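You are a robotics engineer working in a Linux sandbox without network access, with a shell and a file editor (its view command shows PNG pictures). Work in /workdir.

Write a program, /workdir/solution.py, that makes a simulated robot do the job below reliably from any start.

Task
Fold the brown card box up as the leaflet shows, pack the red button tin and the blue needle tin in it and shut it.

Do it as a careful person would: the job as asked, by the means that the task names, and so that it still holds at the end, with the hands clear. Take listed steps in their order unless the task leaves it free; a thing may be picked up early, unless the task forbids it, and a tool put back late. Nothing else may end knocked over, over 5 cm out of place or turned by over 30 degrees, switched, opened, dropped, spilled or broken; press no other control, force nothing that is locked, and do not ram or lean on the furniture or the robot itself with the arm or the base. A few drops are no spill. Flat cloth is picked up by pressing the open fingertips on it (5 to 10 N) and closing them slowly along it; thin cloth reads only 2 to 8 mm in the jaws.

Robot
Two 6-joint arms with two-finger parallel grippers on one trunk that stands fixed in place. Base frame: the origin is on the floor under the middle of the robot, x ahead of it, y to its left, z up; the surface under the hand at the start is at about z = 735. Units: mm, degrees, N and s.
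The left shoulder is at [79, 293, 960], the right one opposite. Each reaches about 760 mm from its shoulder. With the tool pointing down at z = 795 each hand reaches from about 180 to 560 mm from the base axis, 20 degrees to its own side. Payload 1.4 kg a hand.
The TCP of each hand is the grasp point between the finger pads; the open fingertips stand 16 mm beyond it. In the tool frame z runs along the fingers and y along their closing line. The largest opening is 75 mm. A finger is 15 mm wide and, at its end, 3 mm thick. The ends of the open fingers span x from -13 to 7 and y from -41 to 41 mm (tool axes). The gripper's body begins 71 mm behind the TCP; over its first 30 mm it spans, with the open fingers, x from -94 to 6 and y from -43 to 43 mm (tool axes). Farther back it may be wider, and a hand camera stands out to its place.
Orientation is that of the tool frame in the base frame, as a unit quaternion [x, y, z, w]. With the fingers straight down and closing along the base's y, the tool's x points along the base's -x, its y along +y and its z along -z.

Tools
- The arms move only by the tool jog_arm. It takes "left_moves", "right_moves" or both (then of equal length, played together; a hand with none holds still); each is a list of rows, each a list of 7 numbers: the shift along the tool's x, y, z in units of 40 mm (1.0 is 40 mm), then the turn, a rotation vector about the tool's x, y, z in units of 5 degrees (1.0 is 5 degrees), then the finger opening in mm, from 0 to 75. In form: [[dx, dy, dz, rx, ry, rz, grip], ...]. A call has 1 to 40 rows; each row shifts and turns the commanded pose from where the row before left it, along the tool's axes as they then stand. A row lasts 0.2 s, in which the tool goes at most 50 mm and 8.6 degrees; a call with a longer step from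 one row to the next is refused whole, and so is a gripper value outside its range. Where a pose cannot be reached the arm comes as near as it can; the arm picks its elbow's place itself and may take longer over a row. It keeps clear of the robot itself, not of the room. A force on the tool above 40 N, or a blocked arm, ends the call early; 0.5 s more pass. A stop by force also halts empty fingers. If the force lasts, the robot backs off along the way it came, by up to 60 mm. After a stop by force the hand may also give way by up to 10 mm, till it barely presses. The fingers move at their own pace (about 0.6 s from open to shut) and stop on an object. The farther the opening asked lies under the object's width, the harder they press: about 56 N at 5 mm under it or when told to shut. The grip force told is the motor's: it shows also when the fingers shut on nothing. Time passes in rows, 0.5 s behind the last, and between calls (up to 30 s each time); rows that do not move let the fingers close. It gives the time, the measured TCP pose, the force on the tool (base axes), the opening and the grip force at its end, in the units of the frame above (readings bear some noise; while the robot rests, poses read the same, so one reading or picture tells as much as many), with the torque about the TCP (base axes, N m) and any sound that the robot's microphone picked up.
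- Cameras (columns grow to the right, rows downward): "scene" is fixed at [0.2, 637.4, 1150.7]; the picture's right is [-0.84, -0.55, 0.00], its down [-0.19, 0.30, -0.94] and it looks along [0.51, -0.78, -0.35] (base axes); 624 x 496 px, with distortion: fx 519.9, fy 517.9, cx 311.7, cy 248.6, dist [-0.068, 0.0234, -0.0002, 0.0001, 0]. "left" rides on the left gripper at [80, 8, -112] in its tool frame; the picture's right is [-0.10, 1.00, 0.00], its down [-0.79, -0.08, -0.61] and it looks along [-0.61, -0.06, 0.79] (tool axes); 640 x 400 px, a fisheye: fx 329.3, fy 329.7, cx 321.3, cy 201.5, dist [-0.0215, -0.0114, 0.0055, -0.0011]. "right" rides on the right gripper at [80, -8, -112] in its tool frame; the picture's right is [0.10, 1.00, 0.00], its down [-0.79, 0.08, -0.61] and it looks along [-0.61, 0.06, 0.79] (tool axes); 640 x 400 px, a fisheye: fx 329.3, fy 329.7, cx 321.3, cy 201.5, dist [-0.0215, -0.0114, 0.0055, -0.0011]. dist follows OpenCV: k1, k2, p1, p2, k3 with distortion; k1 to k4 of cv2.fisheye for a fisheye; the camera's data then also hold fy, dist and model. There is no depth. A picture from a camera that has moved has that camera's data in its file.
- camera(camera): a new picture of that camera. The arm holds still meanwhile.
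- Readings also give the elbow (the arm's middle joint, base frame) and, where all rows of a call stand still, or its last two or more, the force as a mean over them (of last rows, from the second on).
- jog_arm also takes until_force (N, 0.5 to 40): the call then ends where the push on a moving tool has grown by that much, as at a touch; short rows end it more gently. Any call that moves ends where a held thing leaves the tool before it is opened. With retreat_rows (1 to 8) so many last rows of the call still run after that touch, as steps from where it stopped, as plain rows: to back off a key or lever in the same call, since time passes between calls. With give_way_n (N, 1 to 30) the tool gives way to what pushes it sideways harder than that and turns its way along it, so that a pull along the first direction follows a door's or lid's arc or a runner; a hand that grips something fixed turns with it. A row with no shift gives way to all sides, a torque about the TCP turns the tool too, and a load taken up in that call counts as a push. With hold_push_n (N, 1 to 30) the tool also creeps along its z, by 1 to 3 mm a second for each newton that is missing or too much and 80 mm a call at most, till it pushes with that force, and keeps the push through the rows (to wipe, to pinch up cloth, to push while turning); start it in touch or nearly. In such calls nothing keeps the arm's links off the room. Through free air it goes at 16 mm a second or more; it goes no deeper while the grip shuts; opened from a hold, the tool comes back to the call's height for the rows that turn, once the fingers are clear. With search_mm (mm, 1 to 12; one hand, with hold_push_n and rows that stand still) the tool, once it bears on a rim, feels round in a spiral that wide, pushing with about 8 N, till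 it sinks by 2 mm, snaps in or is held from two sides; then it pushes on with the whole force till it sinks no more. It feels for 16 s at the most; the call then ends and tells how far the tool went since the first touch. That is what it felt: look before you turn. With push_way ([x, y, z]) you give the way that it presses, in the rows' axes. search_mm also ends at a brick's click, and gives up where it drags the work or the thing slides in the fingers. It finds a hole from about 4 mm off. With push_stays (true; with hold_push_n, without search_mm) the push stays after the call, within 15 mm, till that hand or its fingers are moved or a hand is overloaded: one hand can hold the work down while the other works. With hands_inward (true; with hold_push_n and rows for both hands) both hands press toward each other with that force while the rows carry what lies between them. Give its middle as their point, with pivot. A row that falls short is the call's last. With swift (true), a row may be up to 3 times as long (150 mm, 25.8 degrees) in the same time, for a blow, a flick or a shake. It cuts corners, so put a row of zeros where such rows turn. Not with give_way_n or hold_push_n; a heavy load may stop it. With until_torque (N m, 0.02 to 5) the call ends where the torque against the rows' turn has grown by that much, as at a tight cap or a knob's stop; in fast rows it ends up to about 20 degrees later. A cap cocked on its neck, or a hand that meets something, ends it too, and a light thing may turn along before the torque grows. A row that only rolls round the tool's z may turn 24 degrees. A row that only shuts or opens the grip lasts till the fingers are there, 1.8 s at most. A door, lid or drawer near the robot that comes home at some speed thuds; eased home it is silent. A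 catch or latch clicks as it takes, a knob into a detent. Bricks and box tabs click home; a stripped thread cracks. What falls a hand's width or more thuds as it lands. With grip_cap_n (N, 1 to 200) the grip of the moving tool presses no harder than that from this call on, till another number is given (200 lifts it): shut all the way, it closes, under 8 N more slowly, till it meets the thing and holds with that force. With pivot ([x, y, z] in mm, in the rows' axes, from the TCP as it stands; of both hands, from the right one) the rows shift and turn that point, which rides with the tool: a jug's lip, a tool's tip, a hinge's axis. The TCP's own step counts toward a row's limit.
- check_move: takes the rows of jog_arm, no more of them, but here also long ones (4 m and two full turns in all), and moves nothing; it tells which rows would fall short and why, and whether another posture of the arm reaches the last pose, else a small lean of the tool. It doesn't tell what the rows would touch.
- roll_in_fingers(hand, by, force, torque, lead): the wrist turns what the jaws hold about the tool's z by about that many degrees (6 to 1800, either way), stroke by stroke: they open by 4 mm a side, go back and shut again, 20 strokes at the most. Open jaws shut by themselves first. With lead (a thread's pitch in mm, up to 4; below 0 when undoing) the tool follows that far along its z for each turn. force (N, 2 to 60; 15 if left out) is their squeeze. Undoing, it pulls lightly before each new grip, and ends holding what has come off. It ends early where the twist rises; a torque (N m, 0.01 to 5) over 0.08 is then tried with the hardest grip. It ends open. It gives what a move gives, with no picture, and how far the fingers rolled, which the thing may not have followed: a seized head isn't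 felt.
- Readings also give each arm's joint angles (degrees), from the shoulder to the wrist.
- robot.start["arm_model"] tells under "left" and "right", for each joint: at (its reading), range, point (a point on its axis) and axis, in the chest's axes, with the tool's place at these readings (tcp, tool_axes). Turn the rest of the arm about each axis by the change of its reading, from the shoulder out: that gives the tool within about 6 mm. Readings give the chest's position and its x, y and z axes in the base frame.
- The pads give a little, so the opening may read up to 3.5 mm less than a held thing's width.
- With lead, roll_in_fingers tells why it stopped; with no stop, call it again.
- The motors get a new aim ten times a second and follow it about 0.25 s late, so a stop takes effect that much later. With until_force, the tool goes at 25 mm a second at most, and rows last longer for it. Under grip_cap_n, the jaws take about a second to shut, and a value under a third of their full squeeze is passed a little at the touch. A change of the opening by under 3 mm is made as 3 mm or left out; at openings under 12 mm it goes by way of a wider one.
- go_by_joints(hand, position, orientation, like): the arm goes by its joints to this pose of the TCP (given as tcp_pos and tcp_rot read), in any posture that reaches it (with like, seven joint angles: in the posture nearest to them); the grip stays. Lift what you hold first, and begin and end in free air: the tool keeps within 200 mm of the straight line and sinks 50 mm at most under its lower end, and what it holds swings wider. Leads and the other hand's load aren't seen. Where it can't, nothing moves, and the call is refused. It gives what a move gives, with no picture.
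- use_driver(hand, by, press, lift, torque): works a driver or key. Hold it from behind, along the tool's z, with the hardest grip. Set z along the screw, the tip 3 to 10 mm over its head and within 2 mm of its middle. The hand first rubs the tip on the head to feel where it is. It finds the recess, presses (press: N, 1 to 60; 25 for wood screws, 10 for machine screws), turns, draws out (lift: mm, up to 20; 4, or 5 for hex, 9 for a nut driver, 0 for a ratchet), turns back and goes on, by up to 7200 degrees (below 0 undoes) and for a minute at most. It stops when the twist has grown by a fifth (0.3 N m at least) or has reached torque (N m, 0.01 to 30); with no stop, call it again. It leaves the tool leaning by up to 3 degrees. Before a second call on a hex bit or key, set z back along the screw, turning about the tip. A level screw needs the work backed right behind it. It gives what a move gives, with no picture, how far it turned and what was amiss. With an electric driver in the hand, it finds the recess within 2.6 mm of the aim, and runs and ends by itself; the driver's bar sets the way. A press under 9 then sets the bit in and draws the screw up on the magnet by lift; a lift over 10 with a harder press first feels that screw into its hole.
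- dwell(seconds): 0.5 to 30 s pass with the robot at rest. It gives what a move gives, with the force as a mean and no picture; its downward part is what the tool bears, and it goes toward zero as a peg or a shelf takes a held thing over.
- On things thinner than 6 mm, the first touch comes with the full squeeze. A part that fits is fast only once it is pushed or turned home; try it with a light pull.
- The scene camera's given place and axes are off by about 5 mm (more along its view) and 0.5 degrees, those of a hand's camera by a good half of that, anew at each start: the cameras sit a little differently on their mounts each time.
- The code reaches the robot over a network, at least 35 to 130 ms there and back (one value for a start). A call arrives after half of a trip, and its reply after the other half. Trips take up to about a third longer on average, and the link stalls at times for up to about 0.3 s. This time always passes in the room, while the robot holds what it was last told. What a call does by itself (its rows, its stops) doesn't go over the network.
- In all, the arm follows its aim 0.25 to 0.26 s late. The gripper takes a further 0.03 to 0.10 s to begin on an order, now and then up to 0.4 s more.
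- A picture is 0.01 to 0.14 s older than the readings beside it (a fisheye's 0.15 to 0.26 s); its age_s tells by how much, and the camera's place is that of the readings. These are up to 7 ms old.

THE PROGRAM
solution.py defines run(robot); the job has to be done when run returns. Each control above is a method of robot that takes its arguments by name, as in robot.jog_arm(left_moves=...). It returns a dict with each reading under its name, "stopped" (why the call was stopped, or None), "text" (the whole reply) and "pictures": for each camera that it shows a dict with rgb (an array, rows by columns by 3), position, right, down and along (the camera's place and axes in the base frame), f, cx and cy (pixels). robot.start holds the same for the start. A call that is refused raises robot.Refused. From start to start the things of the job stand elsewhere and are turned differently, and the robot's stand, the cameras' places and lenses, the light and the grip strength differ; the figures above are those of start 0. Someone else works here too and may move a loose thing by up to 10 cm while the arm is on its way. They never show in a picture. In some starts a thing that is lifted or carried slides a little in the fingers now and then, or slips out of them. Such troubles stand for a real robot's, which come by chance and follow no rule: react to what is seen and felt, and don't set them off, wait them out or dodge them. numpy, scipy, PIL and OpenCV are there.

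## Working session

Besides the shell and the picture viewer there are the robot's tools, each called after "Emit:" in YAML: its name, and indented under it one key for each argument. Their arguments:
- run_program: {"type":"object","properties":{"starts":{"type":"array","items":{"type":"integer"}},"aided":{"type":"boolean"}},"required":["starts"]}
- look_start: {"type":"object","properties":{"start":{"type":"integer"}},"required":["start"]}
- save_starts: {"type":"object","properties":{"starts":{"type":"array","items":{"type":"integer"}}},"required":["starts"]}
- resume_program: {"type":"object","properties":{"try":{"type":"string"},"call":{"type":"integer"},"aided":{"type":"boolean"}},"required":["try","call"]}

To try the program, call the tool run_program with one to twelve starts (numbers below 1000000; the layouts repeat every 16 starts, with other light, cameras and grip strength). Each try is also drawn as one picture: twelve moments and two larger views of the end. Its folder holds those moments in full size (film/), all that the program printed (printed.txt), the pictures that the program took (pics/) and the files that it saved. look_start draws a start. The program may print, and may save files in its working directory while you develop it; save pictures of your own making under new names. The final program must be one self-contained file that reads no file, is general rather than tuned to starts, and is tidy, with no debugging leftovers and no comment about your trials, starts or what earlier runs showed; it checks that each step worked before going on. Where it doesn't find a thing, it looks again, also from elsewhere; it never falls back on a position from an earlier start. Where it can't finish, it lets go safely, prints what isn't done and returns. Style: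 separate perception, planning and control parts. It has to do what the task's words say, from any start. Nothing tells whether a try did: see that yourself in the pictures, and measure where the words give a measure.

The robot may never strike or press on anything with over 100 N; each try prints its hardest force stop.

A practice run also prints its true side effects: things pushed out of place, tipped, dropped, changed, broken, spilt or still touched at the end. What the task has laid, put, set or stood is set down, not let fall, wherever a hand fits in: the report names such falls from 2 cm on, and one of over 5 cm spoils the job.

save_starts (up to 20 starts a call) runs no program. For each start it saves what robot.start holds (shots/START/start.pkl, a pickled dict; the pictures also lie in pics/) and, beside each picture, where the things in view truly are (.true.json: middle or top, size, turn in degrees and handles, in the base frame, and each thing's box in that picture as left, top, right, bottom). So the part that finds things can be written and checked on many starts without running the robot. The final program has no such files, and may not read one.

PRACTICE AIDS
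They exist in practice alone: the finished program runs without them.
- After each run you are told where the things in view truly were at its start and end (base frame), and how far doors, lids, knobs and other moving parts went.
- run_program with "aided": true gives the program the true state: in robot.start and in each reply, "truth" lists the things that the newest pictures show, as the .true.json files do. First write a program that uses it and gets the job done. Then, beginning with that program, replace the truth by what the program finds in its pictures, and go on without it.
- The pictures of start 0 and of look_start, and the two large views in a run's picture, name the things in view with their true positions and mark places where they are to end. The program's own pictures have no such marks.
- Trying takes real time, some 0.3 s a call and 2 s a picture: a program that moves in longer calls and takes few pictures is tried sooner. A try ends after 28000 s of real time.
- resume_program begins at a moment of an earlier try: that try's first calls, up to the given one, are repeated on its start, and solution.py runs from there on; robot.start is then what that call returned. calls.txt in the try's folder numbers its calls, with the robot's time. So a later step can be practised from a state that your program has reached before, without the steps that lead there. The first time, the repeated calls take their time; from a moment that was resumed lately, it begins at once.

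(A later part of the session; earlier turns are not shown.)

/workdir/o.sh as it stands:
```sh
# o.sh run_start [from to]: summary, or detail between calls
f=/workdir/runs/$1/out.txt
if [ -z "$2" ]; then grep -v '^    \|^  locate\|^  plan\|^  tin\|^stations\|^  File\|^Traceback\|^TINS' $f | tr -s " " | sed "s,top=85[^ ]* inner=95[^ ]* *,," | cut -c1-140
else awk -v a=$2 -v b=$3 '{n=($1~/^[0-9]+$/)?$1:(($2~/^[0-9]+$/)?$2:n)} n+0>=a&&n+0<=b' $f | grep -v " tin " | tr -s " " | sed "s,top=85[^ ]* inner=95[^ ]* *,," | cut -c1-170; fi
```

```bash
cd /workdir; cat dev/f_ctl.py; cat dev/h_dev.py
```

```text
# ---------------------------------------------------------------------------
# Control
# ---------------------------------------------------------------------------

ROW_TIME = 0.2


class Trouble(Exception):
    """A step of the job did not go as planned."""


class LostHold(Trouble):
    """What the jaws held has left them, or has given way."""


class Cramped(Trouble):
    """An arm has no room for a step; room_at tells how much it would have with the box at another pose."""

    def __init__(self, hand, room_at):
        super().__init__(f"the {hand} arm has no room")
        self.room_at = room_at


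class Unfinished(Exception):
    """A step of the job cannot be done."""


class Arms:
    """Moves both hands along paths of steps in the base frame."""

    def __init__(self, robot):
        self.robot = robot
        self.reading = robot.start
        self.models = {hand: ArmModel(hand) for hand in HANDS}
        self.ordered = {hand: self.read(hand) for hand in HANDS}
        self.cut_short = set()
        self.table_tints = {}
        self.clicks = 0
        self.sag = {hand: np.zeros(3) for hand in HANDS}
        self.step = {hand: Step(self.read(hand), 75) for hand in HANDS}

    def read(self, hand):
        axes = Rotation.from_quat(self.reading[hand + "_tcp_rot"]).as_matrix()
        return pose(self.reading[hand + "_tcp_pos"], axes)

    def tool(self, hand):
        return self.models[hand].true_pose(self.read(hand))

    def tip(self, hand):
        return apply(self.tool(hand), self.step[hand].point)

    def opening(self, hand):
        return self.reading[hand + "_gripper_width"]

    def force(self, hand):
        return vec(*self.reading[hand + "_force"])

    def lag(self, hand):
        """How far the fingertip is from its step; the arm is stiffer upward, so heights count double."""
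        return np.linalg.norm((self.tip(hand) - self.step[hand].tip) * (1, 1, 2))

    def order_for(self, hand, step):
        strain = joint_strain(hand, step.tool, apply(step.tool, step.point), step.force)
        return pose(self.sag[hand]) @ self.models[hand].read_pose(step.tool, strain)

    def learn_sag(self, hand):
        """Notes how far a hand in free air has come to rest from where it was ordered."""
        self.sag[hand] += 0.4 * (np.clip(gap(self.read(hand), self.ordered[hand])[0], -12, 12) - self.sag[hand])

    def leeway(self, hand, step):
        """Degrees that a step leaves to the joints' limits."""
        return min(joint_margin(hand, self.order_for(hand, step)), joint_margin(hand, step.tool) + 2)

    def follow(self, paths, speed=150.0, **options):
        """Plays a list of steps for each hand, side by side."""
        orders = {hand: [(self.ordered[hand], self.step[hand].grip)] for hand in paths}
        for k in range(max(len(path) for path in paths.values())):
            legs = {}
            for hand, path in paths.items():
                step = self.step[hand] = path[min(k, len(path) - 1)]
                legs[hand] = (*orders[hand][-1], self.order_for(hand, step), step.grip)
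            sizes = [np.linalg.norm(gap(a, b), axis=1) / (speed * ROW_TIME, 8) for a, _, b, _ in legs.values()]
            shares = np.linspace(0, 1, 1 + max(1, int(np.ceil(np.max(sizes)))))[1:]
            for hand, (a, grip, b, new_grip) in legs.items():
                orders[hand] += [(blend(a, b, t), grip + t * (new_grip - grip)) for t in shares]
        for first in range(1, len(orders[hand]), 40):
            self.send({hand: orders[hand][first:first + 40] for hand in paths}, options)

    def rows(self, orders):
        """The rows that lead each hand through its orders (pose, opening)."""
        moves = {}
        for hand, path in orders.items():
            poses = [self.ordered[hand]] + [target for target, _ in path]
            steps = [inverse(a) @ b for a, b in zip(poses, poses[1:])]
            moves[hand + "_moves"] = [np.r_[step[:3, 3] / 40, turn_of(step) / 5, np.clip(grip, 0, 75)].tolist()
                                      for step, (_, grip) in zip(steps, path)]
        return moves

    def can_follow(self, paths):
        """Whether the robot would take lists of steps, of one length for both hands, in full."""
        orders = {hand: [(self.order_for(hand, step), step.grip) for step in path[::1 + len(path) // 41]]
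                  for hand, path in paths.items()}
        with suppress(self.robot.Refused):
            return "fall short" not in self.robot.check_move(**self.rows(orders))["text"]
        return True

    def send(self, orders, options):
        self.note(self.robot.jog_arm(**self.rows(orders), **options))
        self.ordered.update({hand: path[-1][0] for hand, path in orders.items()})
        why = self.reading["stopped"] or ("out of reach" in self.reading["text"] and "out of reach")
        if why:
            for hand in orders:
                self.ordered[hand], self.step[hand] = self.read(hand), Step(self.tool(hand), self.step[hand].grip)
                self.cut_short.add(hand)
            raise (LostHold if "left the tool" in why else Trouble)(f"a move fell short ({why})")

    def back_off(self, height):
        """Opens both hands a little and draws them back and up to a height, the higher one first."""
        for hand in sorted(HANDS, key=lambda name: -self.step[name].tip[2]):
            step = self.step[hand].but(grip=min(75, self.opening(hand) + 14))
            backs = [step.but((aside * SIGN[hand] * EY - back * step.tool[:3, 2]) * (step.tip[2] < height))
                     for back, aside in ((40, 0), (0, 0), (15, 20))]
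            path = choose(([step] * 3 + [back, back.above(height)] for back in backs), len, 0,
                          lambda steps: self.can_follow({hand: steps}))
            for part in (path[:-1], path[-1:]):
                with suppress(Trouble):
                    self.follow({hand: part}, 70)
        self.renew_orders()

    def renew_orders(self):
        """After a move that was cut short, tells the robot from which pose the next rows are to go on."""
        for hand in sorted(self.cut_short):
            tool = self.read(hand)
            with suppress(self.robot.Refused):
                self.note(self.robot.go_by_joints(hand=hand, position=tool[:3, 3].tolist(),
                                                  orientation=Rotation.from_matrix(tool[:3, :3]).as_quat().tolist()))
                self.ordered[hand] = tool
                self.cut_short.remove(hand)

    def note(self, reading):
        self.reading = reading
        self.clicks += sum(line.count("click") for line in reading["text"].splitlines() if line.startswith("heard"))

    def wait(self, seconds):
        self.note(self.robot.dwell(seconds=seconds))

    def view(self, camera):
        """A new picture, with the parts that the grippers hide marked."""
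        view = View(self.robot.camera(camera=camera)["pictures"][camera])
        view.name = camera
        view.pose = view.read_pose
        if camera in HANDS:
            view.read_tool = self.read(camera)
            view.pose = self.tool(camera) @ self.models[camera].mount
        solids = [apply(inverse(view.pose) @ self.tool(hand), solid)
                  for hand in HANDS for solid in hand_solids(self.opening(hand))]
        view.clear = clear_mask(view, solids)
        if camera not in self.table_tints:
            self.table_tints[camera] = table_tint(view)
        view.table_tint = self.table_tints[camera]
        return view


def survey(arms, shift):
    """Finds the flat blank and calibrates both arms on it. Returns its pose, the tins' poses and a map of the table."""
    def go(targets):
        arms.follow({hand: by_joints(hand, arms.step[hand], step) + [step] * 2 for hand, step in targets.items()}, 220)

    go({hand: step.but(shift) for hand, step in PARKED.items()})
    views = [arms.view(camera) for camera in ("scene", *HANDS)]
    middle = table_pose(420, 0, TABLE_Z + CARD / 2, 0)
    box, _ = search_outline(views, "card", panel_solids({}), middle, 300, range(0, 360, 5), 6)
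    sightings, tips = [], {}
    for hand in HANDS:
        for step in survey_steps(hand, pose(shift / 2) @ box):
            go({**PARKED, hand: step})
            views.append(arms.view(hand))
            sightings += sight_blank(views[-1], box)
        own = [view for view in views if view.name == hand]
        tips[hand] = own[0], find_fingertips(hand, own)
        if sum(sighting[0] == hand for sighting in sightings) < max(2, len(own) - 2):
            raise Trouble("the blank is not where it seemed to be")
    models, box, misfit = calibrate(sightings, tips, box)
    if misfit > 1.8:
        raise Trouble("the views of the blank disagree")
    arms.models = models
    for view in views[1:]:
        view.pose = models[view.name].true_pose(view.read_tool) @ models[view.name].mount
    height = box[2, 3] - CARD / 2
    tins = find_tins(views, height)
    if len(tins) < len(TINS):
        raise Trouble("a tin is not to be seen")
    loose = [apply(box, solid) for solid in panel_solids({})] + [apply(tins[n], 1.3 * TINS[n].solid) for n in TINS]
    return box, tins, TableMap(views, height, loose)


import pickle, time, os, sys, contextlib, traceback, copy
def ab(k): return ''.join(w[0] for w in k.split()) if ' ' in k else k
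class Tap:
    """dev wrapper: counts calls, keeps truth"""
    def __init__(s,r): s.r=r; s.start=r.start; s.Refused=r.Refused; s.n=0; s.checks=0; s.last=r.start; s.truth=r.start.get('truth'); s.folds={}; s.things={}; s.note()
    def note(s):
        if s.truth: s.folds.update(truth_state(s.truth)[1]); s.things.update({t['name']:t for t in s.truth})
    def __getattr__(s,name):
        def f(**kw):
            if name=='check_move':
                o=s.r.check_move(**kw);s.checks+=1;s.n+=COUNT_CHECKS
                if 'short' in o['text']: print('  NO',s.n,o['text'][:130].replace('\n',' '))
                return o
            s.n+=1
            o=getattr(s.r,name)(**kw); s.truth=o.get('truth',s.truth); s.note()
            if name!='camera':
                s.last=o
                extra=[l[:150] for l in o['text'].split('\n') if l and not l.startswith(('clock','left_','right_','chest','left joints allow','right joints allow')) and 'stops so far' not in l]
                if extra: print('!!',s.n,extra)
            return o
        return f
J=None;STATES={};LOG=[];STAGE=0
def save():
    STATES[robot.n]=copy.deepcopy(dict(stage=STAGE,job={k:v for k,v in vars(J).items() if k not in('arms','table','hold')},hold={h:vars(s) for h,s in J.hold.items()},
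        arms={k:getattr(J.arms,k) for k in('ordered','sag','table_tints','clicks')},err={h:J.arms.models[h].errors for h in HANDS},step={h:vars(J.arms.step[h]) for h in HANDS}));STATES['table']=vars(J.table)
def restore(A,name):
    global STAGE
    d,n=name.split('/');S=pickle.load(open('/workdir/runs/'+d+'/states.pkl','rb'));st=S[int(n)];robot.n=int(n);STAGE=st['stage']
    vars(A).update(st['arms']);A.models={h:ArmModel(h,st['err'][h]) for h in HANDS};A.step={h:Step(**st['step'][h]) for h in HANDS}
    T=TableMap.__new__(TableMap);vars(T).update(S['table']);J=DevJob(A,st['job']['box'],st['job']['tins'],T);vars(J).update(st['job']);J.hold={h:Step(**s) for h,s in st['hold'].items()}
    return J
def say(*hands):
    A=J.arms;out=''
    for h in hands:
        s=A.step[h];I=inverse(J.frames[h]);p=apply(I@A.tool(h),s.point)
        out+=f"{h[0]} {p} e{p-apply(I,s.tip)} F{np.round(A.force(h)@J.box[:3,:3]).astype(int)} "+(f'w{A.opening(h)}/{A.reading[h+"_finger_force"]}N ' if abs(A.opening(h)-s.grip)>1 else '')
    print('    ',robot.n,' '.join(out.split()),brief(robot.truth or []))
def log(kind,views,**k):
    LOG.append(dict(kind=kind,n=robot.n,stage=STAGE,views=[{a:(np.uint8(x) if a=='clear' else x) for a,x in vars(v).items() if a!='smooth'} for v in views],true=dict(robot.folds),things=dict(robot.things),**k))
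def truly(): t=robot.things.get('brown card box');return '<%d %d y%d>'%(*t['centre'][:2],t['yaw']+90) if t else ''
_read_box=read_box
def read_box(views,box,folds,guesses):
    log('look',views,box=box,folds=dict(folds),guesses=[dict(g) for g in guesses]);t=time.process_time()
    B,F,q=_read_box(views,box,folds,guesses);T=robot.folds
    show=[k for k in F if k in guesses[0] or abs(F[k]-T.get(k,F[k]))>5 or abs(F[k]-folds[k])>5]
    print(f'LOOK {robot.n} t{robot.last["clock"]:.0f} [{B[0,3]:.0f} {B[1,3]:.0f} y{yaw_of(B):.0f}]{truly()} q{q:.2f}',*[f'{ab(k)}={F[k]:.0f}'+(f'/{T[k]:.0f}' if k in T else '') for k in show])
    if TRUTH: F.update({k:v*(abs(v)>1) for k,v in T.items()})
    return B,F,q
_fit_edges=fit_edges;FIT=[0]
def fit_edges(*a): FIT[0]=_fit_edges(*a);return FIT[0]
_sight_lid=sight_lid
def sight_lid(view,tool,box,folds,likely):
    if DRY: return box,{**folds,'back':90,'lid':60}
    log('lid',[view],box=box,folds=dict(folds),tool=tool);B,F=_sight_lid(view,tool,box,folds,likely);T=robot.folds
    print('SIGHT',robot.n,f"droop {droop(F):.0f}/{droop(T):.0f}",*[f'{k}={F[k]:.0f}/{T[k]:.0f}' for k in('back','flap')],(inverse(box)@B)[:3,3]);return B,F
_find_tin=find_tin
def find_tin(views,name,near,reach):
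    if len(views)<8: log('tin',views,name=name,near=near,reach=reach)
    P,f=_find_tin(views,name,near,reach);t=robot.things.get({'red':'red button tin','blue':'blue needle tin'}[name])
    print(f'  tin {robot.n} {name} {P[:2,3]} y{yaw_of(P):.0f} fit {f:.2f}',t and (t['centre'],t['yaw'],t['tilt']) or '');return P,f
class DevJob(Job):
    split=99
    def move(s,paths,speed,**o):
        for k in range(0,max(map(len,paths.values())),s.split):
            Job.move(s,{h:p[k:k+s.split] for h,p in paths.items()},speed,**o);say(*[h for h in paths if h not in s.hold]);save()
    def plan_hold(s,hand,spots,busy,bends):
        h=Job.plan_hold(s,hand,spots,busy,bends)
        print(f'  plan {OTHER[hand][0]} ease {s.ease(OTHER[hand],busy):.0f} z{busy[0].tool[:3,2]}; hold {h.tip[:2]} ease {s.ease(hand,[h]):.0f} apart {room_between(s.balls(hand,[h]),s.balls(OTHER[hand],busy)):.0f} card {room_to_card(s.balls(hand,[h]),s.box,{**s.folds,**bends}):.0f} fing {min(finger_room(h,s.folds),finger_room(h,{**s.folds,**bends})):.0f} z{h.tool[:3,2]}');return h
    def approach(s,steps):
        if DRY: print('  descent',STAGE,{h:round(min(finger_room(t.but(z*EZ),s.folds) for z in range(0,200,4)),0) for h,t in steps.items()})
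        Job.approach(s,steps)
    def locate(s,view):
        if DRY: s.frames[view]=s.box;return
        log('locate',[view],box=s.box,folds=dict(s.folds),tool=s.arms.tool(view.name))
        try: Job.locate(s,view)
        finally: p,_,(S,)=FIT[0];print('  locate',robot.n,view.name[0],p[:4],f'{(S.sure>.4).sum()}/{len(S.sure)}')
    def look(s,*a):
        if DRY:
            s.overview(np.zeros(3),0);s.arms.clicks+=STAGE>5;print('LOOK',robot.n,round(robot.last['clock']),s.box[:2,3],round(yaw_of(s.box)));return []
        v=Job.look(s,*a);save();return v
    def look_for_tins(s):
        if DRY: return
        Job.look_for_tins(s);save();print('TINS',robot.n)
    def haul(s,name,hand,t):
        f=s.arms.follow
        def g(p,*a,**k): print('  haul',*[x.tip.round() for x in p[hand][1:-1:2]]);return f(p,*a,**k)
        s.arms.follow=g
        try: Job.haul(s,name,hand,t)
        finally: del s.arms.follow
    def carry_tin(s,name,goal,*a):
        print('  carry',name,apply(s.box,goal[:3,3]));Job.carry_tin(s,name,goal,*a)
        if DRY: s.tins[name]=s.box@goal
def stages(last=99):
    global STAGE
    print('stations',J.lid_hand,[(k,v[:2,3],round(yaw_of(v))) for k,v in J.stations.items()])
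    for STAGE,f in list(enumerate(J.stages()))[STAGE:last+1]: f()
    print('DONE')
def main(): stages()
def run(r):
    global J,robot
    t=time.time()
    with open('out.txt','w') as fh, contextlib.redirect_stdout(fh):
        try:
            robot=Tap(r); A=Arms(robot)
            J=restore(A,RESUME) if RESUME else DevJob(A,*survey(A,np.zeros(3)));save()
            main()
        except Exception: print(traceback.format_exc(-3))
        print('real %.0f cpu %.0f checks %d'%(time.time()-t,time.process_time(),robot.checks))
    pickle.dump(LOG,open('log.pkl','wb'));pickle.dump(STATES,open('states.pkl','wb'))
COUNT_CHECKS=1;RESUME=None;DRY=False;TRUTH=False
```

```bash
cd /workdir; sed -n 1,330p dev/g_job.py
```

```text
ROOM = 22.0  # mm that a plan should leave round the arms
PRESS_LIMIT = 28.0
CARRY_HEIGHT = 32.0
# Tilt and sway; leaning back or aside keeps the hand off the robot's stand.
GRASP_POSTURES = [(tilt, sway) for sway in (0, 10, -10) for tilt in (5, 15, 25, 35, 45, -5, -15, -25)]
LOOKOUT_SHIFTS = vec((0, 0, 0), (50, 30, 20), (20, -40, 30))
EDGE_POSTURES = [(way, tilt) for tilt in (15, 25, 35, 45) for way in (1, -1)]


class Bench:
    """Both hands at work on the box. Each hand has its own idea of the box's pose, from its own camera."""

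    def __init__(self, arms, box, tins, table):
        self.arms, self.box, self.tins, self.table = arms, box, tins, table
        self.frames = dict.fromkeys(HANDS, box)
        self.folds = dict.fromkeys(PANELS, 0.0)
        self.hold = {}
        self.failed_holds = []
        self.doubts = dict.fromkeys(HANDS, 0)

    def balls(self, hand, steps):
        return np.vstack([arm_balls(hand, step.within(self.box)) for step in steps])

    def ease(self, hand, steps, folds=None, box=None):
        """The least room (mm) that steps leave to the furniture, the box's walls and the joints (3 for a degree)."""
        box = self.box if box is None else box
        placed = [step.within(box) for step in steps]
        balls = [arm_balls(hand, step) for step in placed]
        return min(*(3 * self.arms.leeway(hand, step) for step in placed),
                   *(room_to_furniture(some, self.table) for some in balls),
                   room_to_card(np.vstack([some[FINGER_BALLS:] for some in balls]), box, folds or self.folds) + 12)

    def is_feasible(self, paths):
        """Whether the robot would come down to some steps and take them, even a little nearer to its middle."""
        def placed(hand, path):
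            frame = pose((-6, -4 * SIGN[hand], 0)) @ self.box
            return [step.within(frame) for step in (path[0].above(85), *path)]

        return self.arms.can_follow({hand: placed(hand, path) for hand, path in paths.items()})

    def posture(self, hand, legs_for, options=EDGE_POSTURES, folds=None):
        """Arguments for legs_for that give legs which the arm can take."""
        def room(option, box=None):
            return self.ease(hand, steps_of(legs_for(*option)), folds, box)

        best = choose(options, room, ROOM, lambda option: self.is_free_for(hand, steps_of(legs_for(*option))))
        if room(best) < -5:
            raise Cramped(hand, lambda box: max(room(option, box) for option in options))
        return best

    def is_free_for(self, hand, steps):
        parked = PARKED[OTHER[hand]].within(inverse(self.box))
        return self.is_feasible({hand: steps, OTHER[hand]: [parked] * len(steps)})

    def plan_hold(self, hand, spots, busy, bends):
        """Where a hand can hold the card down, clear of the other hand's steps and of the panels they bend."""
        def as_ordered(name, step):
            return arm_balls(name, Step(self.arms.order_for(name, step.within(self.box)), step.grip))

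        others = self.balls(OTHER[hand], busy)
        orders = [(step, as_ordered(OTHER[hand], step)) for step in busy]

        def room(step):
            balls = self.balls(hand, [step, step.but(15 * EZ)])
            mishaps = sum(not far_apart(step.tool, tool, 20, 20) for tool in self.failed_holds)
            return min(ROOM, self.ease(hand, [step, step.above(85)]),
                       room_between(balls, others) - 12,
                       *(room_between(as_ordered(hand, step.braced(other)), order) + 12 for other, order in orders),
                       *(min(room_to_card(balls, self.box, folds) + 18, 2 * finger_room(step, folds))
                         for folds in (self.folds, {**self.folds, **bends}))) - 5 * mishaps

        return choose(holding_steps(hand, self.box, spots), room, ROOM,
                      lambda step: self.is_feasible({OTHER[hand]: busy, hand: [step.braced(other) for other in busy]}))

    def travel(self, targets, lowest=85.0):
        """Takes hands up, across with room round them, and down to their targets in the base frame."""
        starts = {hand: self.arms.step[hand].but() for hand in HANDS}

        def room(phases):
            left, right = ([arm_balls(hand, step) for step in path[:-4]]
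                           for hand, path in side_by_side(starts, phases).items())
            gaps = list(map(room_between, left, right))
            rooms = [min(gaps) + max(0, ROOM + 1 - gaps[0])]
            for hand, way in (item for speed, paths in phases if speed == CRUISING for item in paths.items()):
                balls = [arm_balls(hand, step) for step in way[:-1]]
                rooms += [room_to_card(np.vstack(balls), self.box, self.folds),
                          *(room_to_furniture(some, self.table) + 10 for some in balls),
                          *(12 * self.arms.leeway(hand, step) for step in way)]
            return min(rooms)

        options = product((None, *targets), self.box[2, 3] + lowest + vec(0, 45, 95, 145), (0, 10, 20, 30))
        phases = choose((travel_phases(starts, targets, *option) for option in options), room, ROOM,
                        lambda option: self.arms.can_follow(side_by_side(starts, option)))
        for hand in targets:
            self.hold.pop(hand, None)
        for speed, paths in phases:
            self.arms.follow(paths, speed)
        for hand in targets:
            self.arms.learn_sag(hand)

    def move(self, paths, speed, **options):
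        self.arms.follow({hand: [step.within(self.frames[hand]) for step in path] for hand, path in paths.items()},
                         speed, **options)

    def play(self, hand, legs, **options):
        """Runs through some legs; a hand that holds the card braces it against them."""
        for speed, steps in legs:
            if speed == FEELING:
                for step in steps:
                    if np.linalg.norm(self.arms.force(hand)) < PRESS_LIMIT:
                        self.play(hand, [(30, [step])])
            elif speed:
                holds = {other: [hold.braced(step) for step in steps] for other, hold in self.hold.items()}
                self.move({hand: steps, **holds}, speed, **options)
            else:
                self.arms.wait(steps)

    def approach(self, steps):
        """Brings hands to steps at the box, where they take their bearings; a hand without one is parked."""
        self.travel({**PARKED, **{hand: step.within(self.box) for hand, step in steps.items()}})
        for hand in steps:
            self.locate(self.arms.view(hand))

    def work(self, hand, legs, spots, bends):
        """One hand runs through some legs while the other holds the card down on one of the spots."""
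        other = OTHER[hand]
        hold = self.plan_hold(other, spots, steps_of(legs)[::2], bends)
        self.failed_holds.append(hold.tool)
        self.approach({hand: legs[0][1][0], other: hold.but(15 * EZ)})
        self.move({other: [hold.but(), hold]}, 40, grip_cap_n=25)
        self.hold[other] = hold
        self.play(hand, legs[1:], grip_cap_n=25)
        self.failed_holds.pop()

    def locate(self, view):
        """Corrects a hand's idea of the box's pose by a close view from its camera.

        A large correction is believed only if most edges bear it out, or after the box has been looked at anew.
        """
        hand = view.name
        self.frames[hand], _, found = sight_box(view, self.arms.tool(hand), self.box, self.folds)
        slack, share = 1 + self.doubts[hand] / 2, (1 + found.sum()) / (1 + len(found))
        if slack * share < 0.4 or far_apart(self.frames[hand], self.box, slack * max(16, 28 * share), 5):
            self.doubts[hand] += 1
            if self.doubts[hand] < 3:
                raise Trouble("the box is not where it was")
            self.frames[hand] = self.box
        self.doubts[hand] = 0

    def overview(self, focus, shift):
        """Views from both hands of a place in the box's frame."""
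        def lookout(hand):
            def room(step):
                return min(self.ease(hand, [step.within(inverse(self.box))]),
                           room_to_card(arm_balls(hand, step), self.box, self.folds))

            middle = apply(self.box, focus * (1, 1, 0)) + shift
            stands = product((180, 240), (140, 200), ((-70, 0), (-90, 15), (-30, 0)))
            return choose((Step(pose(middle + (x, SIGN[hand] * y, z), aim(0, tilt)), 0) for z, y, (x, tilt) in stands),
                          room, ROOM)

        self.travel({hand: lookout(hand) for hand in HANDS})
        self.arms.renew_orders()
        return [self.arms.view(hand) for hand in HANDS]

    def look(self, guesses=({},)):
        """Reads the box's pose and folds anew. The guesses tell how panels may have come to stand."""
        focus = np.mean([np.zeros(3)] + [Hinge(name, self.folds).pivot for name in list(guesses[0])[-1:]], 0)
        readings = []
        for shift in LOOKOUT_SHIFTS:
            views = self.overview(focus, shift)
            readings.append(read_box(views, self.box, self.folds, guesses))
            if readings[-1][2] > 0.55:
                break
        box, folds, share = max(readings, key=lambda reading: reading[2])
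        if share < 0.35:
            raise Trouble("the box is not to be seen")
        self.box, self.folds = box, folds
        self.tins.update(find_tins(views, self.table.height))
        return views

    def look_for_tins(self):
        views = self.look()
        for shift in LOOKOUT_SHIFTS:
            self.travel({hand: step.but(2 * shift * (1, 1, 0)) for hand, step in PARKED.items()})
            tins = find_tins(views + [self.arms.view(camera) for camera in ("scene", *HANDS)], self.table.height)
            if len(tins) == len(TINS):
                self.tins = tins
                return
        raise Trouble("a tin is not to be seen")

    def slide(self, goal):
        """Draws the box over the table to a new pose, by one of its side walls."""
        motions = [inverse(self.box) @ frame for frame in way_between(self.table, self.box, goal, self.folds)]

        def legs_for(hand, way, tilt):
            pinch = pinch_step(Hinge(hand + " side", self.folds), 0, 26, way, tilt, 36)
            drawn = [pinch.but(2 * EZ, grip=0).within(motion) for motion in motions]
            return [(120, [pinch.above(70)]), (80, [pinch] + [pinch.but(grip=0)] * 6), (70, drawn),
                    (60, [pinch.but(grip=0).within(motions[-1])] + [pinch.within(motions[-1])] * 3)]

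        options = [(hand, *posture) for posture in EDGE_POSTURES for hand in HANDS]
        hand, *posture = choose(options, lambda option: self.ease(option[0], steps_of(legs_for(*option))), ROOM,
                                lambda option: self.is_free_for(option[0], steps_of(legs_for(*option))))
        legs = legs_for(hand, *posture)
        self.approach({hand: legs[0][1][0]})
        self.play(hand, legs[1:], grip_cap_n=15)
        self.box = goal

    def plan_grasp(self, name, hand, posture, place, play):
        """The room for the best grasp on a tin at a pose in the box's frame, and that grasp."""
        def room(step):
            fingers = apply(self.box @ step.tool, finger_points(step.grip, 0)[::4])
            low = fingers[fingers[:, 2] < self.table.height + 30]
            gaps = [room_to_tin(low, other, self.tins[other]) for other in self.tins if other != name]
            gaps.append(finger_room(step, self.folds))
            return min(self.ease(hand, [step, step.above(70)]), ROOM - 2 + 2 * min(gaps))

        steps = [grasp_step(place, heading, TINS[name].width + play, *posture) for heading in TINS[name].turns]
        return max(((room(step), step) for step in steps), key=lambda option: option[0])

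    def carry_tin(self, name, goal, gate=None):
        """Takes a tin and sets it down at a pose in the box's frame; over a wall it goes from a gate beside it."""
        def grasps(hand, posture):
            return (self.plan_grasp(name, hand, posture, inverse(self.box) @ self.tins[name], 21),
                    self.plan_grasp(name, hand, posture[:1], goal, 6))

        def merit(option):
            tilt, sway = option[1]
            return min(room for room, _ in grasps(*option)) + min(tilt, 0) - abs(sway) / 2

        hands = HANDS if self.tins[name][1, 3] > 0 else HANDS[::-1]
        hand, posture = choose(product(hands, GRASP_POSTURES), merit, ROOM,
                               lambda option: self.is_free_for(option[0], [grasps(*option)[0][1]]))
        (room, take), (_, put) = grasps(hand, posture)
        if room < 0:
            raise Trouble(f"the {name} tin is out of reach")
        self.travel({**PARKED, hand: take.within(self.box).above(self.table.height + 65)})
        self.take_tin(name, hand, posture)
        held, self.frames[hand] = put.but(grip=0), self.box
        try:
            if gate is None:
                self.haul(name, hand, held.above(CARRY_HEIGHT))
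                way = []
            else:
                waiting = held.but(gate - goal[:3, 3])
                self.haul(name, hand, waiting.above(CARRY_HEIGHT))
                self.locate(self.arms.view(OTHER[hand]))
                way = [waiting.above(72)] * 2 + [held.above(72)] * 3
            if not self.holds(hand, name):
                raise Trouble(f"the {name} tin has slipped out")
            self.move({hand: way + [held.above(CARRY_HEIGHT), held.but(14 * EZ), held.but(8 * EZ)]}, 130)
            self.move({hand: [held.but(force=-5 * EZ)] * 2 + [put] * 4}, 25)
        except Trouble:
            if self.holds(hand, name):
                self.put_down(hand)
            raise

    def holds(self, hand, name):
        return abs(self.arms.opening(hand) - TINS[name].width + 2) < 5

    def take_tin(self, name, hand, posture):
        """The hand, which is over the tin, looks at it and grips it."""
        seen, fit = find_tin([self.arms.view(hand)], name, self.tins[name][:3, 3], 100)
        if fit < 0.6 or far_apart(seen, self.tins[name], 25, 360):
            raise Trouble(f"the {name} tin is not where it was")
        take = self.plan_grasp(name, hand, posture, inverse(self.box) @ seen, 21)[1].within(self.box)
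        self.travel({hand: take.but(25 * EZ)}, 60)
        self.arms.follow({hand: [take]}, 15, until_force=20)
        self.arms.follow({hand: [take.but(grip=0)] * 6}, grip_cap_n=25)
        if not self.holds(hand, name):
            raise Trouble(f"the {name} tin is not in the jaws")

    def haul(self, name, hand, target):
        """Carries a tin round the box to a step, low over the table wherever there is a way."""
        last = target.within(self.box)
        first = self.arms.step[hand].above(last.tip[2])
        tin = apply(inverse(grasp_step(np.eye(4), 0, 0, 5).tool), TINS[name].solid)
        other = arm_balls(OTHER[hand], self.arms.step[OTHER[hand]])

        def room_at(step):
            balls = arm_balls(hand, step.but(grip=TINS[name].width))
            return min(room_to_card(np.vstack([balls, as_balls(apply(step.tool, tin))]), self.box, self.folds) + 10,
                       room_between(balls, other), room_to_furniture(balls, self.table) + 10,
                       self.table.room(step.tip[None])[0], 12 * self.arms.leeway(hand, step))

        def room(detour):
            return min(ROOM, *map(room_at, haul_steps(hand, first, last, detour)[:-1])) - 0.18 * detour[2]

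        detours = [np.zeros(3)]
        if far_apart(first.tool, last.tool, 110, 360):
            detours += [turn(angle * EZ) @ (size, 0, rise)
                        for rise, size, angle in product((0, 120), (40, 80, 120), range(0, 360, 45))]
        steps = haul_steps(hand, first, last, choose(detours, room, ROOM))
        self.arms.follow({hand: [first] * 2 + steps + [last] * 2}, 150)

    def put_down(self, hand):
        """Lowers what a hand holds till it bears on something."""
        step = self.arms.step[hand]
        with suppress(Trouble):
            self.arms.follow({hand: [step.but((self.table.height + 3 - step.tip[2]) * EZ)]}, 25, until_force=12)


# ---------------------------------------------------------------------------
# The job
# ---------------------------------------------------------------------------

TRIES = 6


def went_well(what, act, recover):
    try:
        act()
    except Trouble as trouble:
        print(f"{what}: {trouble}")
        recover()
        return False
    return True


def insist(what, done, act, recover, look, most=TRIES):
    """Acts and looks till a step is done; done is told the number of the tries so far."""
    for tries in range(most):
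        if done(tries):
            return
        went_well(what, act, recover)
        if not any(went_well(what, look, recover) for _ in range(2)):
            raise Unfinished(what)
    if not done(most):
        raise Unfinished(what)
```

```bash
cd /workdir; sed -n 330,640p dev/g_job.py; cat dev/z_run.py
```

```text
        raise Unfinished(what)


class Job(Bench):
    """The steps of the leaflet."""

    def __init__(self, *state):
        super().__init__(*state)
        self.lid_hand, self.stations = plan_stations(self.table)
        self.front_hand = OTHER[self.lid_hand]
        self.route = list(self.stations)
        self.bent, self.landings = {}, {}

    def stages(self):
        stages = [partial(self.side, hand) for hand in HANDS]
        for hand, station in ((self.lid_hand, "first ears"), (self.front_hand, "last ears")):
            stages += [partial(self.ear, hand, "front", station, 86, 72),
                       partial(self.ear, OTHER[hand], "back", station, 76, 68)]
        stages += [self.front, self.seat]
        stages += [partial(self.ear, hand, "back", "wings", 95, 89) for hand in HANDS]
        stages += [partial(self.wing, hand) for hand in HANDS]
        return stages + [self.flap, self.back, partial(self.pack, "red"), partial(self.pack, "blue"), self.shut]

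    def recover(self):
        self.hold.clear()
        self.arms.back_off(self.table.height + 90)

    def fold(self, what, station, done, act, expected, *others):
        """Folds at a station till it is done; the expected folds and other likely ones guide the look after it."""
        before = {}

        def attempt():
            before.update({name: self.folds[name] for name in expected})
            self.go_to(station)
            try:
                act()
            except Cramped as cramped:
                self.make_room(cramped.room_at)
                raise
            self.folds.update(expected)

        insist(what, done, attempt, self.recover, lambda: self.look([expected, before, *others]))

    def fold_anyway(self, what, station, done, act, expected):
        """Folds at least once, for where the change is too small for the pictures to tell whether it is needed."""
        runs = []
        self.fold(what, station, lambda tries: runs and done(tries), lambda: runs.append(act()), expected)

    def make_room(self, room_at):
        """Draws the box, once it has walls to take it by, to a place nearby that leaves the arms more room."""
        if min(self.folds[hand + " side"] for hand in HANDS) > 60:
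            changes = sorted(product((0, -30, 30), (0, -30, 30), (0, -10, 10)), key=np.count_nonzero)[1:]
            places = (settle(self.table, pose((x, y, 0)) @ self.box, {**self.folds, "front": 90}, [yaw])[0]
                      for x, y, yaw in changes)
            self.stations[self.route[0]] = choose(places, room_at, ROOM - 5)
            self.go_to(None)
            self.slide(self.stations[self.route[0]])

    def go_to(self, station):
        """Brings the box to a station, after putting aside the tins that are in its way."""
        if station:
            self.route = self.route[self.route.index(station):]
        stops = [self.box] + [self.stations[name] for name in self.route]
        frames = chain(*(way_between(self.table, start, goal, self.folds) for start, goal in zip(stops, stops[1:])))
        swept = self.table.distance_to([apply(frame, solid) for frame in frames for solid in panel_solids(self.folds)])
        for name in TINS:
            self.put_aside(name, swept)
        if station:
            goal = self.stations[station]
            insist("moving the box", lambda tries: not far_apart(self.box, goal, 30 + 10 * tries, 10 + 2 * tries),
                   lambda: self.slide(goal), self.recover, self.look)

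    def put_aside(self, name, swept):
        """Sees that a tin lies clear of the box's way; swept is a chart of the distances from that way."""
        def is_clear(tries):
            distance = self.table.at(swept, apply(self.tins[name], TINS[name].solid)).min()
            return self.inside(name) or distance > 32 - 6 * tries

        def act():
            self.carry_tin(name, inverse(self.box) @ plan_depot(self.table, swept, name, self.tins[name]))

        insist(f"putting the {name} tin aside", is_clear, act, self.recover, self.look_for_tins)

    def overbend(self, name, rest, usual):
        """How far to bend a panel for it to stay at rest: farther if it has sprung back from the usual angle."""
        last = self.bent.get(name, 0)
        further = (rest - self.folds[name]) / 0.6 if last >= usual and self.folds[name] > rest / 2 else 0
        self.bent[name] = min(max(last, usual) + min(further, 20), 176)
        return self.bent[name]

    def clearance(self, name, usual):
        """How far from a flat panel's edge a finger is to land: farther at each try, lest it came down on the card."""
        self.landings[name] = min(self.landings.get(name, usual - 1.5) + 1.5, 12)
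        return self.landings[name]

    def crease(self, hand, name, along, rest, usual, spots):
        start, top, clearance = self.folds[name], self.overbend(name, rest, usual), self.clearance(name, 7)

        def legs_for(way, tilt):
            bite = hook_legs(name, along, clearance, edge_axes(name, way, tilt, 10), FIRST_BITE, 45)
            return (bite if start < 12 else []) + crease_legs(name, along, way, tilt, max(start - 4, 8), top)

        self.work(hand, legs_for(*self.posture(hand, legs_for)), spots, {name: top})

    def side(self, hand):
        name = hand + " side"
        self.fold(f"folding up the {name}", None, lambda tries: self.folds[name] > 88 - 2 * tries,
                  lambda: self.crease(hand, name, 0, 90, 166, [(0, -y * SIGN[hand]) for y in (25, 12, 0)]),
                  {name: 90, hand + " front ear": -35, hand + " back ear": -35})

    def ear(self, hand, end, station, rest, least):
        name, s = f"{hand} {end} ear", SIGN[hand]

        def act():
            top = self.overbend(name, rest, 10 + 1.58 * rest)
            spots = {"front": [(45, 30), (100, 30)], "back": [(-35, 30), (-25, 15), (-10, 25)]}[end]
            self.work(hand, ear_legs(hand, end, self.folds[name] - 8, top), [(x, -s * y) for x, y in spots], {})

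        self.fold_anyway(f"folding in the {name}", station, lambda tries: self.folds[name] > least - 2 * tries, act,
                         {name: rest})

    def front(self):
        hand = self.front_hand
        along = 40 * SIGN[hand]
        spots = [(44, 0), (38, 0), (44, 0.3 * along)]

        def is_curled():
            return curl(self.folds) > SET_CURL

        def is_lifted(tries):
            return self.folds["front"] > 30 if is_curled() else front_slope(self.folds) > 8 - 0.7 * tries

        def hook_for(clearance, way, tilt):
            return hook_legs("front", along, clearance, edge_axes("front", way, tilt, 10), 6, 50)

        def lift():
            legs_for = partial(heave_legs, along) if is_curled() else partial(hook_for, self.clearance("front", 4))
            self.work(hand, legs_for(*self.posture(hand, legs_for)), spots, {"front": 50})

        def roll_and_lock():
            self.fold("lifting the front wall", "front", is_lifted, lift, {"front": 52 if is_curled() else 15})
            roll_for = partial(righting_legs if curl(self.folds) > 70 else roll_over_legs, along, self.folds)
            posture = self.posture(hand, roll_for)
            self.work(hand, roll_for(*posture), spots, {"front": 90})
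            if self.arms.lag(hand) > 22:
                raise Trouble("the finger has slipped off the front wall")
            self.lock(hand, partial(lock_step, along, *posture))

        self.fold("locking the front wall", "front",
                  lambda tries: is_locked(self.folds) and (self.arms.clicks >= TABS or tries > 2), roll_and_lock,
                  {"front": 90, "top": 85, "inner": 95},
                  *({"front": 51, "top": 50, "inner": inner} for inner in (32, 66)))

    def lock(self, hand, jaws):
        """Squeezes the front wall's halves together and works the tabs down into their slots till they click.

        Leaning over the box, the shut jaws draw the inner half down; leaning out, they ease tabs that drag on the
        floor.
        """
        def squeeze(steps, force):
            with suppress(LostHold):
                self.move({hand: steps}, 30, grip_cap_n=force)

        for height, first in ((10, 0), (27, 6), (27, 9), (27, 9), (27, 12)):
            at = partial(jaws, height)
            squeeze([at(first, 26 - first)] + [at(first)] * 8, 25)
            if not 5.5 < self.arms.opening(hand) < 30:
                raise Trouble("the front wall has not rolled over")
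            squeeze([at(first)] * 7, 200)
            for lean in (first + 8, first + 12):
                if self.arms.opening(hand) > 11.5 + first / 4:
                    squeeze([at(lean - 4)] + [at(lean)] * 6 + [at(lean - 4)] + [at(first)] * 5, 200)
            for lean in (0, -6, -10, -14):
                squeeze([at(lean + 2)] + [at(lean)] * 5, 200)
                if self.arms.clicks >= TABS:
                    break
            squeeze([at(lean).but(grip=22)] * 4, 25)
            squeeze([at(lean * share, 26).but(-5 * EX) for share in (0.7, 0.35, 0, 0, 0)], 25)
            if self.arms.clicks >= TABS:
                break
        self.play(hand, [(80, [jaws(70, 0, 30).but(-5 * EX)])])

    def press(self, what, done, legs_for, postures, expected):
        """Presses a part of the box home."""
        def act():
            hand = self.front_hand
            legs = legs_for(*self.posture(hand, legs_for, postures))
            self.approach({hand: legs[0][1][0]})
            self.play(hand, legs[1:])

        self.fold_anyway(what, None, lambda tries: done(self.folds), act, expected)

    def seat(self):
        postures = [(75 * (not sway), heading, sway) for sway in (0, 20, -20) for heading in (0, 180)]
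        self.press("pressing the front wall home", is_locked, seat_legs, postures, {})

    def wing(self, hand):
        name = hand + " wing"
        along = (190 - PANELS[name].pivot[0]) * PANELS[name].axis[0]
        spots = [(190, -y * SIGN[hand]) for y in (25, 40, 10)]
        self.fold(f"folding up the lid's {name}", "wings", lambda tries: self.folds[name] > 90 - 2 * tries,
                  lambda: self.crease(hand, name, along, 94, 165, spots), {name: 94})

    def flap(self):
        """The flap is left springy: its friction on the front wall is what keeps the box shut."""
        self.fold("folding up the lid's flap", "lid", lambda tries: self.folds["flap"] > 54 - 3 * tries,
                  lambda: self.crease(self.lid_hand, "flap", 0, 62, 108, [(160, 0), (140, 0), (185, 0)]), {"flap": 65})

    def back(self):
        hand = self.lid_hand

        def lift():
            options = [(side + " wing", self.folds, way, -tilt * way * SIGN[side])
                       for tilt in (25, 15, 35, 5) for side in (hand, OTHER[hand]) for way in (1, -1)]
            spots = [(0, 0), (-20, 0), (20, 0), (35, 0)]
            self.work(hand, lift_legs(*self.posture(hand, lift_legs, options)), spots, {"back": 40})

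        def push_up():
            self.fold("lifting the lid", "lid", lambda tries: Hinge("flap", self.folds).pivot[2] > 15 - tries, lift,
                      {"back": 6, "lid": 4})
            raise_for = partial(raise_legs, self.folds)
            spots = [(-20, 0), (-35, 0), (-35, 40 * SIGN[hand]), (-35, -40 * SIGN[hand])]
            self.work(hand, raise_for(*self.posture(hand, raise_for)), spots, {"back": 90, "lid": 14})

        self.fold("folding up the back wall", "lid", lambda tries: self.folds["back"] > 25, push_up,
                  {"back": 41, "lid": 8})

    def inside(self, name, margin=0.0):
        corners = apply(inverse(self.box) @ self.tins[name], TINS[name].solid)
        return np.abs(corners[:, :2]).max() < HALF + 5 - margin

    def pack(self, name):
        s = SIGN[self.lid_hand]
        spots = {"red": [(x, -s * y, 0) for y in (32, -32, 0) for x in (-13, 33, -28)],
                 "blue": [(14, 27 * s, 0), (-12, 27 * s, 0), (14, -27 * s, 0), (22, 0, 90), (-20, 0, 90)]}[name]
        set_down = []

        def room(place):
            corners = apply(self.box @ place, TINS[name].solid)
            rim = np.linspace(corners, np.roll(corners, 1, 0), 5).reshape(-1, 3)
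            return min(room_to_tin(rim, other, self.tins[other]) for other in TINS if other != name)

        def act():
            source = apply(inverse(self.box), self.tins[name][:3, 3])
            gate = min((vec(-15, 135 * s, 0), vec(-140, 0, 0)), key=lambda place: np.linalg.norm(place - source))
            goal = choose((table_pose(x, y, CARD / 2, yaw) for x, y, yaw in spots), room, 5)
            self.carry_tin(name, goal, None if self.inside(name) else gate)
            set_down.append(name)

        insist(f"packing the {name} tin", lambda tries: (set_down or tries > 3) and self.inside(name, 14 - tries),
               act, self.recover, self.look_for_tins, 2 * TRIES)

    def shut(self):
        shut = {"back": 88, "lid": 92}
        self.fold("shutting the box", "lid", lambda tries: is_shut(self.folds, 12), self.close_lid,
                  {**shut, "flap": 88}, {"back": 54, "lid": 50, "flap": 65})
        self.folds["flap"] = 88
        self.press("pressing the lid home", partial(is_shut, gape=5), home_legs, EDGE_POSTURES, shut)

    def close_lid(self):
        """One hand lowers the lid; the other steadies the box and then tucks the flap in."""
        rear, fore = self.lid_hand, self.front_hand
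        rear_posture = self.posture(rear, partial(lower_legs, self.folds), folds=LOCKED)
        fore_posture = self.posture(fore, partial(tuck_legs, self.folds["flap"]), folds=LOCKED)
        closing = partial(closing_step, *rear_posture)
        lowering = lower_legs(self.folds, *rear_posture)
        press, leave, ready, (_, bending), parting = tuck_legs(min(self.folds["flap"], 65), *fore_posture)
        self.approach({rear: lowering[0][1][0], fore: press[1][0].but(17 * EZ)})
        self.frames[rear] = self.box  # the back of the lid tells that hand little about the box's pose
        self.play(fore, [press])
        self.play(rear, lowering[1:3])
        self.play(fore, [leave])
        self.play(rear, lowering[3:])
        self.play(fore, [ready])
        view = self.arms.view(fore)
        self.frames[fore], seen = sight_lid(view, self.arms.tool(fore), self.frames[fore], self.folds, LID_LOWERED - 3)
        level = droop(seen) + DROOP_RATE * self.arms.tip(rear)[2]
        ordered = LID_LOWERED + 0.8 * (LID_READY - droop(seen))
        self.move({rear: [closing(ordered)]}, 30)
        self.move({fore: bending, rear: [closing(ordered, push=0.8 * step.force[0]) for step in bending]}, 50)
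        home = closing(self.sink_flap(level, ordered, closing, fore_posture) + 5)
        self.play(fore, [parting])
        self.play(rear, [(30, [home]), SET_PAUSE,
                         (30, [home.but(12 * EZ + 5 * EX)]), (80, [home.but(70 * EZ + 25 * EX)])])

    def sink_flap(self, level, ordered, closing, posture):
        """Lowers the lid till its flap is behind the front wall; where it sticks, the flap is bent in farther.

        The lid's droop is reckoned from the height of the finger on it: at height zero it would be the given level.
        Returns the droop that was last ordered.
        """
        reach, last = 0.0, 0.0
        for _ in range(8):
            lid = level - DROOP_RATE * self.arms.tip(self.lid_hand)[2]
            if lid > LID_TUCKED - 1:
                return ordered
            stuck, last = lid - last < 2, lid
            drop = 2 if stuck else min(7, LID_TUCKED + 3 - lid)
            ordered, reach = ordered + drop, min(reach + 4 * stuck, 12)
            self.move({self.front_hand: [tucking_step(lid + drop, reach, *posture)],
                       self.lid_hand: [closing(ordered, push=3 + reach / 4)]}, 20)
        raise Trouble("the flap has not gone in")


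def set_up(arms):
    """Surveys the table; if that fails, it is done again from other places."""
    for shift in LOOKOUT_SHIFTS:
        try:
            return Job(arms, *survey(arms, shift))
        except Trouble as trouble:
            print(f"finding the box and the tins: {trouble}")
            arms.back_off(TABLE_Z + 90)
    raise Unfinished("finding the box and the tins")


def run(robot):
    arms = Arms(robot)
    try:
        for stage in set_up(arms).stages():
            stage()
    except (Unfinished, robot.Refused) as reason:
        print(f"The box is not packed and shut. Not done: {reason}, and all that comes after it.")
        with suppress(robot.Refused):
            arms.back_off(TABLE_Z + 90)
    else:
        print("The box is folded up, packed and shut.")
```

```bash
cd /workdir; grep -h "a move fell short" runs/082_start78/out.txt runs/082_start80/out.txt runs/082_start83/out.txt | cut -c1-700; sed -n '308,330p' runs/082_start78/calls.txt | cut -c1-200; sh o.sh 082_start80 300 350
```

```text
locking the front wall: a move fell short (stopped in row 1 (right hand): the force on the tool passed its limit at 40 N (the readings are from after the stop); the commanded pose is now the measured one)
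locking the front wall: a move fell short (stopped in row 1 (right hand): the force on the tool passed its limit at 40 N (the readings are from after the stop); the commanded pose is now the measured one)
folding in the right back ear: a move fell short (stopped in row 16 (left hand): the force on the tool passed its limit at 43 N (the readings are from after the stop); the commanded pose is now the measured one)
308 499.9 s jog_arm
309 503.1 s jog_arm
310 504.9 s jog_arm
311 506.7 s jog_arm
312 508.5 s jog_arm
313 509.3 s jog_arm
314 509.4 s check_move
315 511.1 s jog_arm
316 512.3 s jog_arm
317 512.4 s check_move
318 514.8 s jog_arm
319 516.6 s jog_arm
320 517.4 s go_by_joints
321 517.5 s check_move
322 518.5 s jog_arm
323 522.3 s jog_arm
324 523.5 s jog_arm
325 523.5 s camera
326 523.6 s camera
327 534.1 s check_move
328 534.2 s check_move
329 535.2 s jog_arm
330 537.4 s jog_arm
 locate 304 l [ 0.1 1.8 -4.1 0. ] 143/166
 locate 305 r [0.6 1.6 0.1 0.5] 106/167
 306 r [38.3 -4.9 -3. ] e[ 0.3 -4.9 -3. ] F[-1 0 17] 
 307 l [-74.7 40.8 84. ] e[3. 0.8 3.6] F[-4 -1 0] front=86 inner=6 lfe=89 ls=88 rfe=89 top=10
 308 l [-51.5 40.3 21.2] e[-7.1 0.3 -0.1] F[2 0 5] w40.9/1.1N front=88 inner=48 ls=90 rs=90 top=97
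 309 l [-68.2 40.4 13.7] e[3.3 0.4 3.7] F[2 1 8] w19.3/20.5N inner=79 top=85
 310 l [-72.7 40.1 13.5] e[-1.2 0.1 3.5] F[0 0 7] w8.4/55.8N front=90 inner=110 top=70
 311 l [-72.5 39.8 13.4] e[-1. -0.2 3.4] F[-4 -1 6] w8.4/56.0N 
 312 l [-72.5 39.2 12.9] e[ 0.2 -0.8 2.9] F[-10 -1 10] w9.9/56.9N <440 0 737 y-55 t0> inner=104 top=76
!! 313 ['heard: click, click']
 313 l [-72.8 39.9 13. ] e[ 0.7 -0.1 3. ] F[-12 -1 12] w12.0/56.4N <441 0 737 y-56 t0> inner=98 top=82
!! 314 ['stopped in row 1 (right hand): the force on the tool passed its limit at 40 N (the readings are from after the stop); the commanded pose is now the me']
locking the front wall: a move fell short (stopped in row 1 (right hand): the force on the tool passed its limit at 40 N (the readings are from after the stop); the comma
LOOK 327 t493 [436 3 y-56]<441 -1 y-56> q0.86 front=90/90 
 locate 333 l [ 0.9 -0.8 -0.4 0.1] 69/121
 334 l [-68.2 -1.1 48.5] e[ 1.3 -1.1 -2. ] F[ 2 3 19] <441 -1 737 y-56 t0> inner=91 top=88
 335 l [-68.2 -1.3 48.1] e[ 1.3 -1.3 -2.4] F[ 2 3 21] 
 336 l [-68.4 -1.4 47.8] e[ 1.1 -1.4 -2.7] F[ 0 3 25] 
 337 l [-68.4 -1.5 47.3] e[ 1.1 -1.5 -3.2] F[-3 2 26] 
 339 l [-68.9 -0.8 57.2] e[ 0.6 -0.8 -1.3] F[-3 0 0] 
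LOOK 345 t525 [437 2 y-56]<441 -1 y-56> q0.84
```

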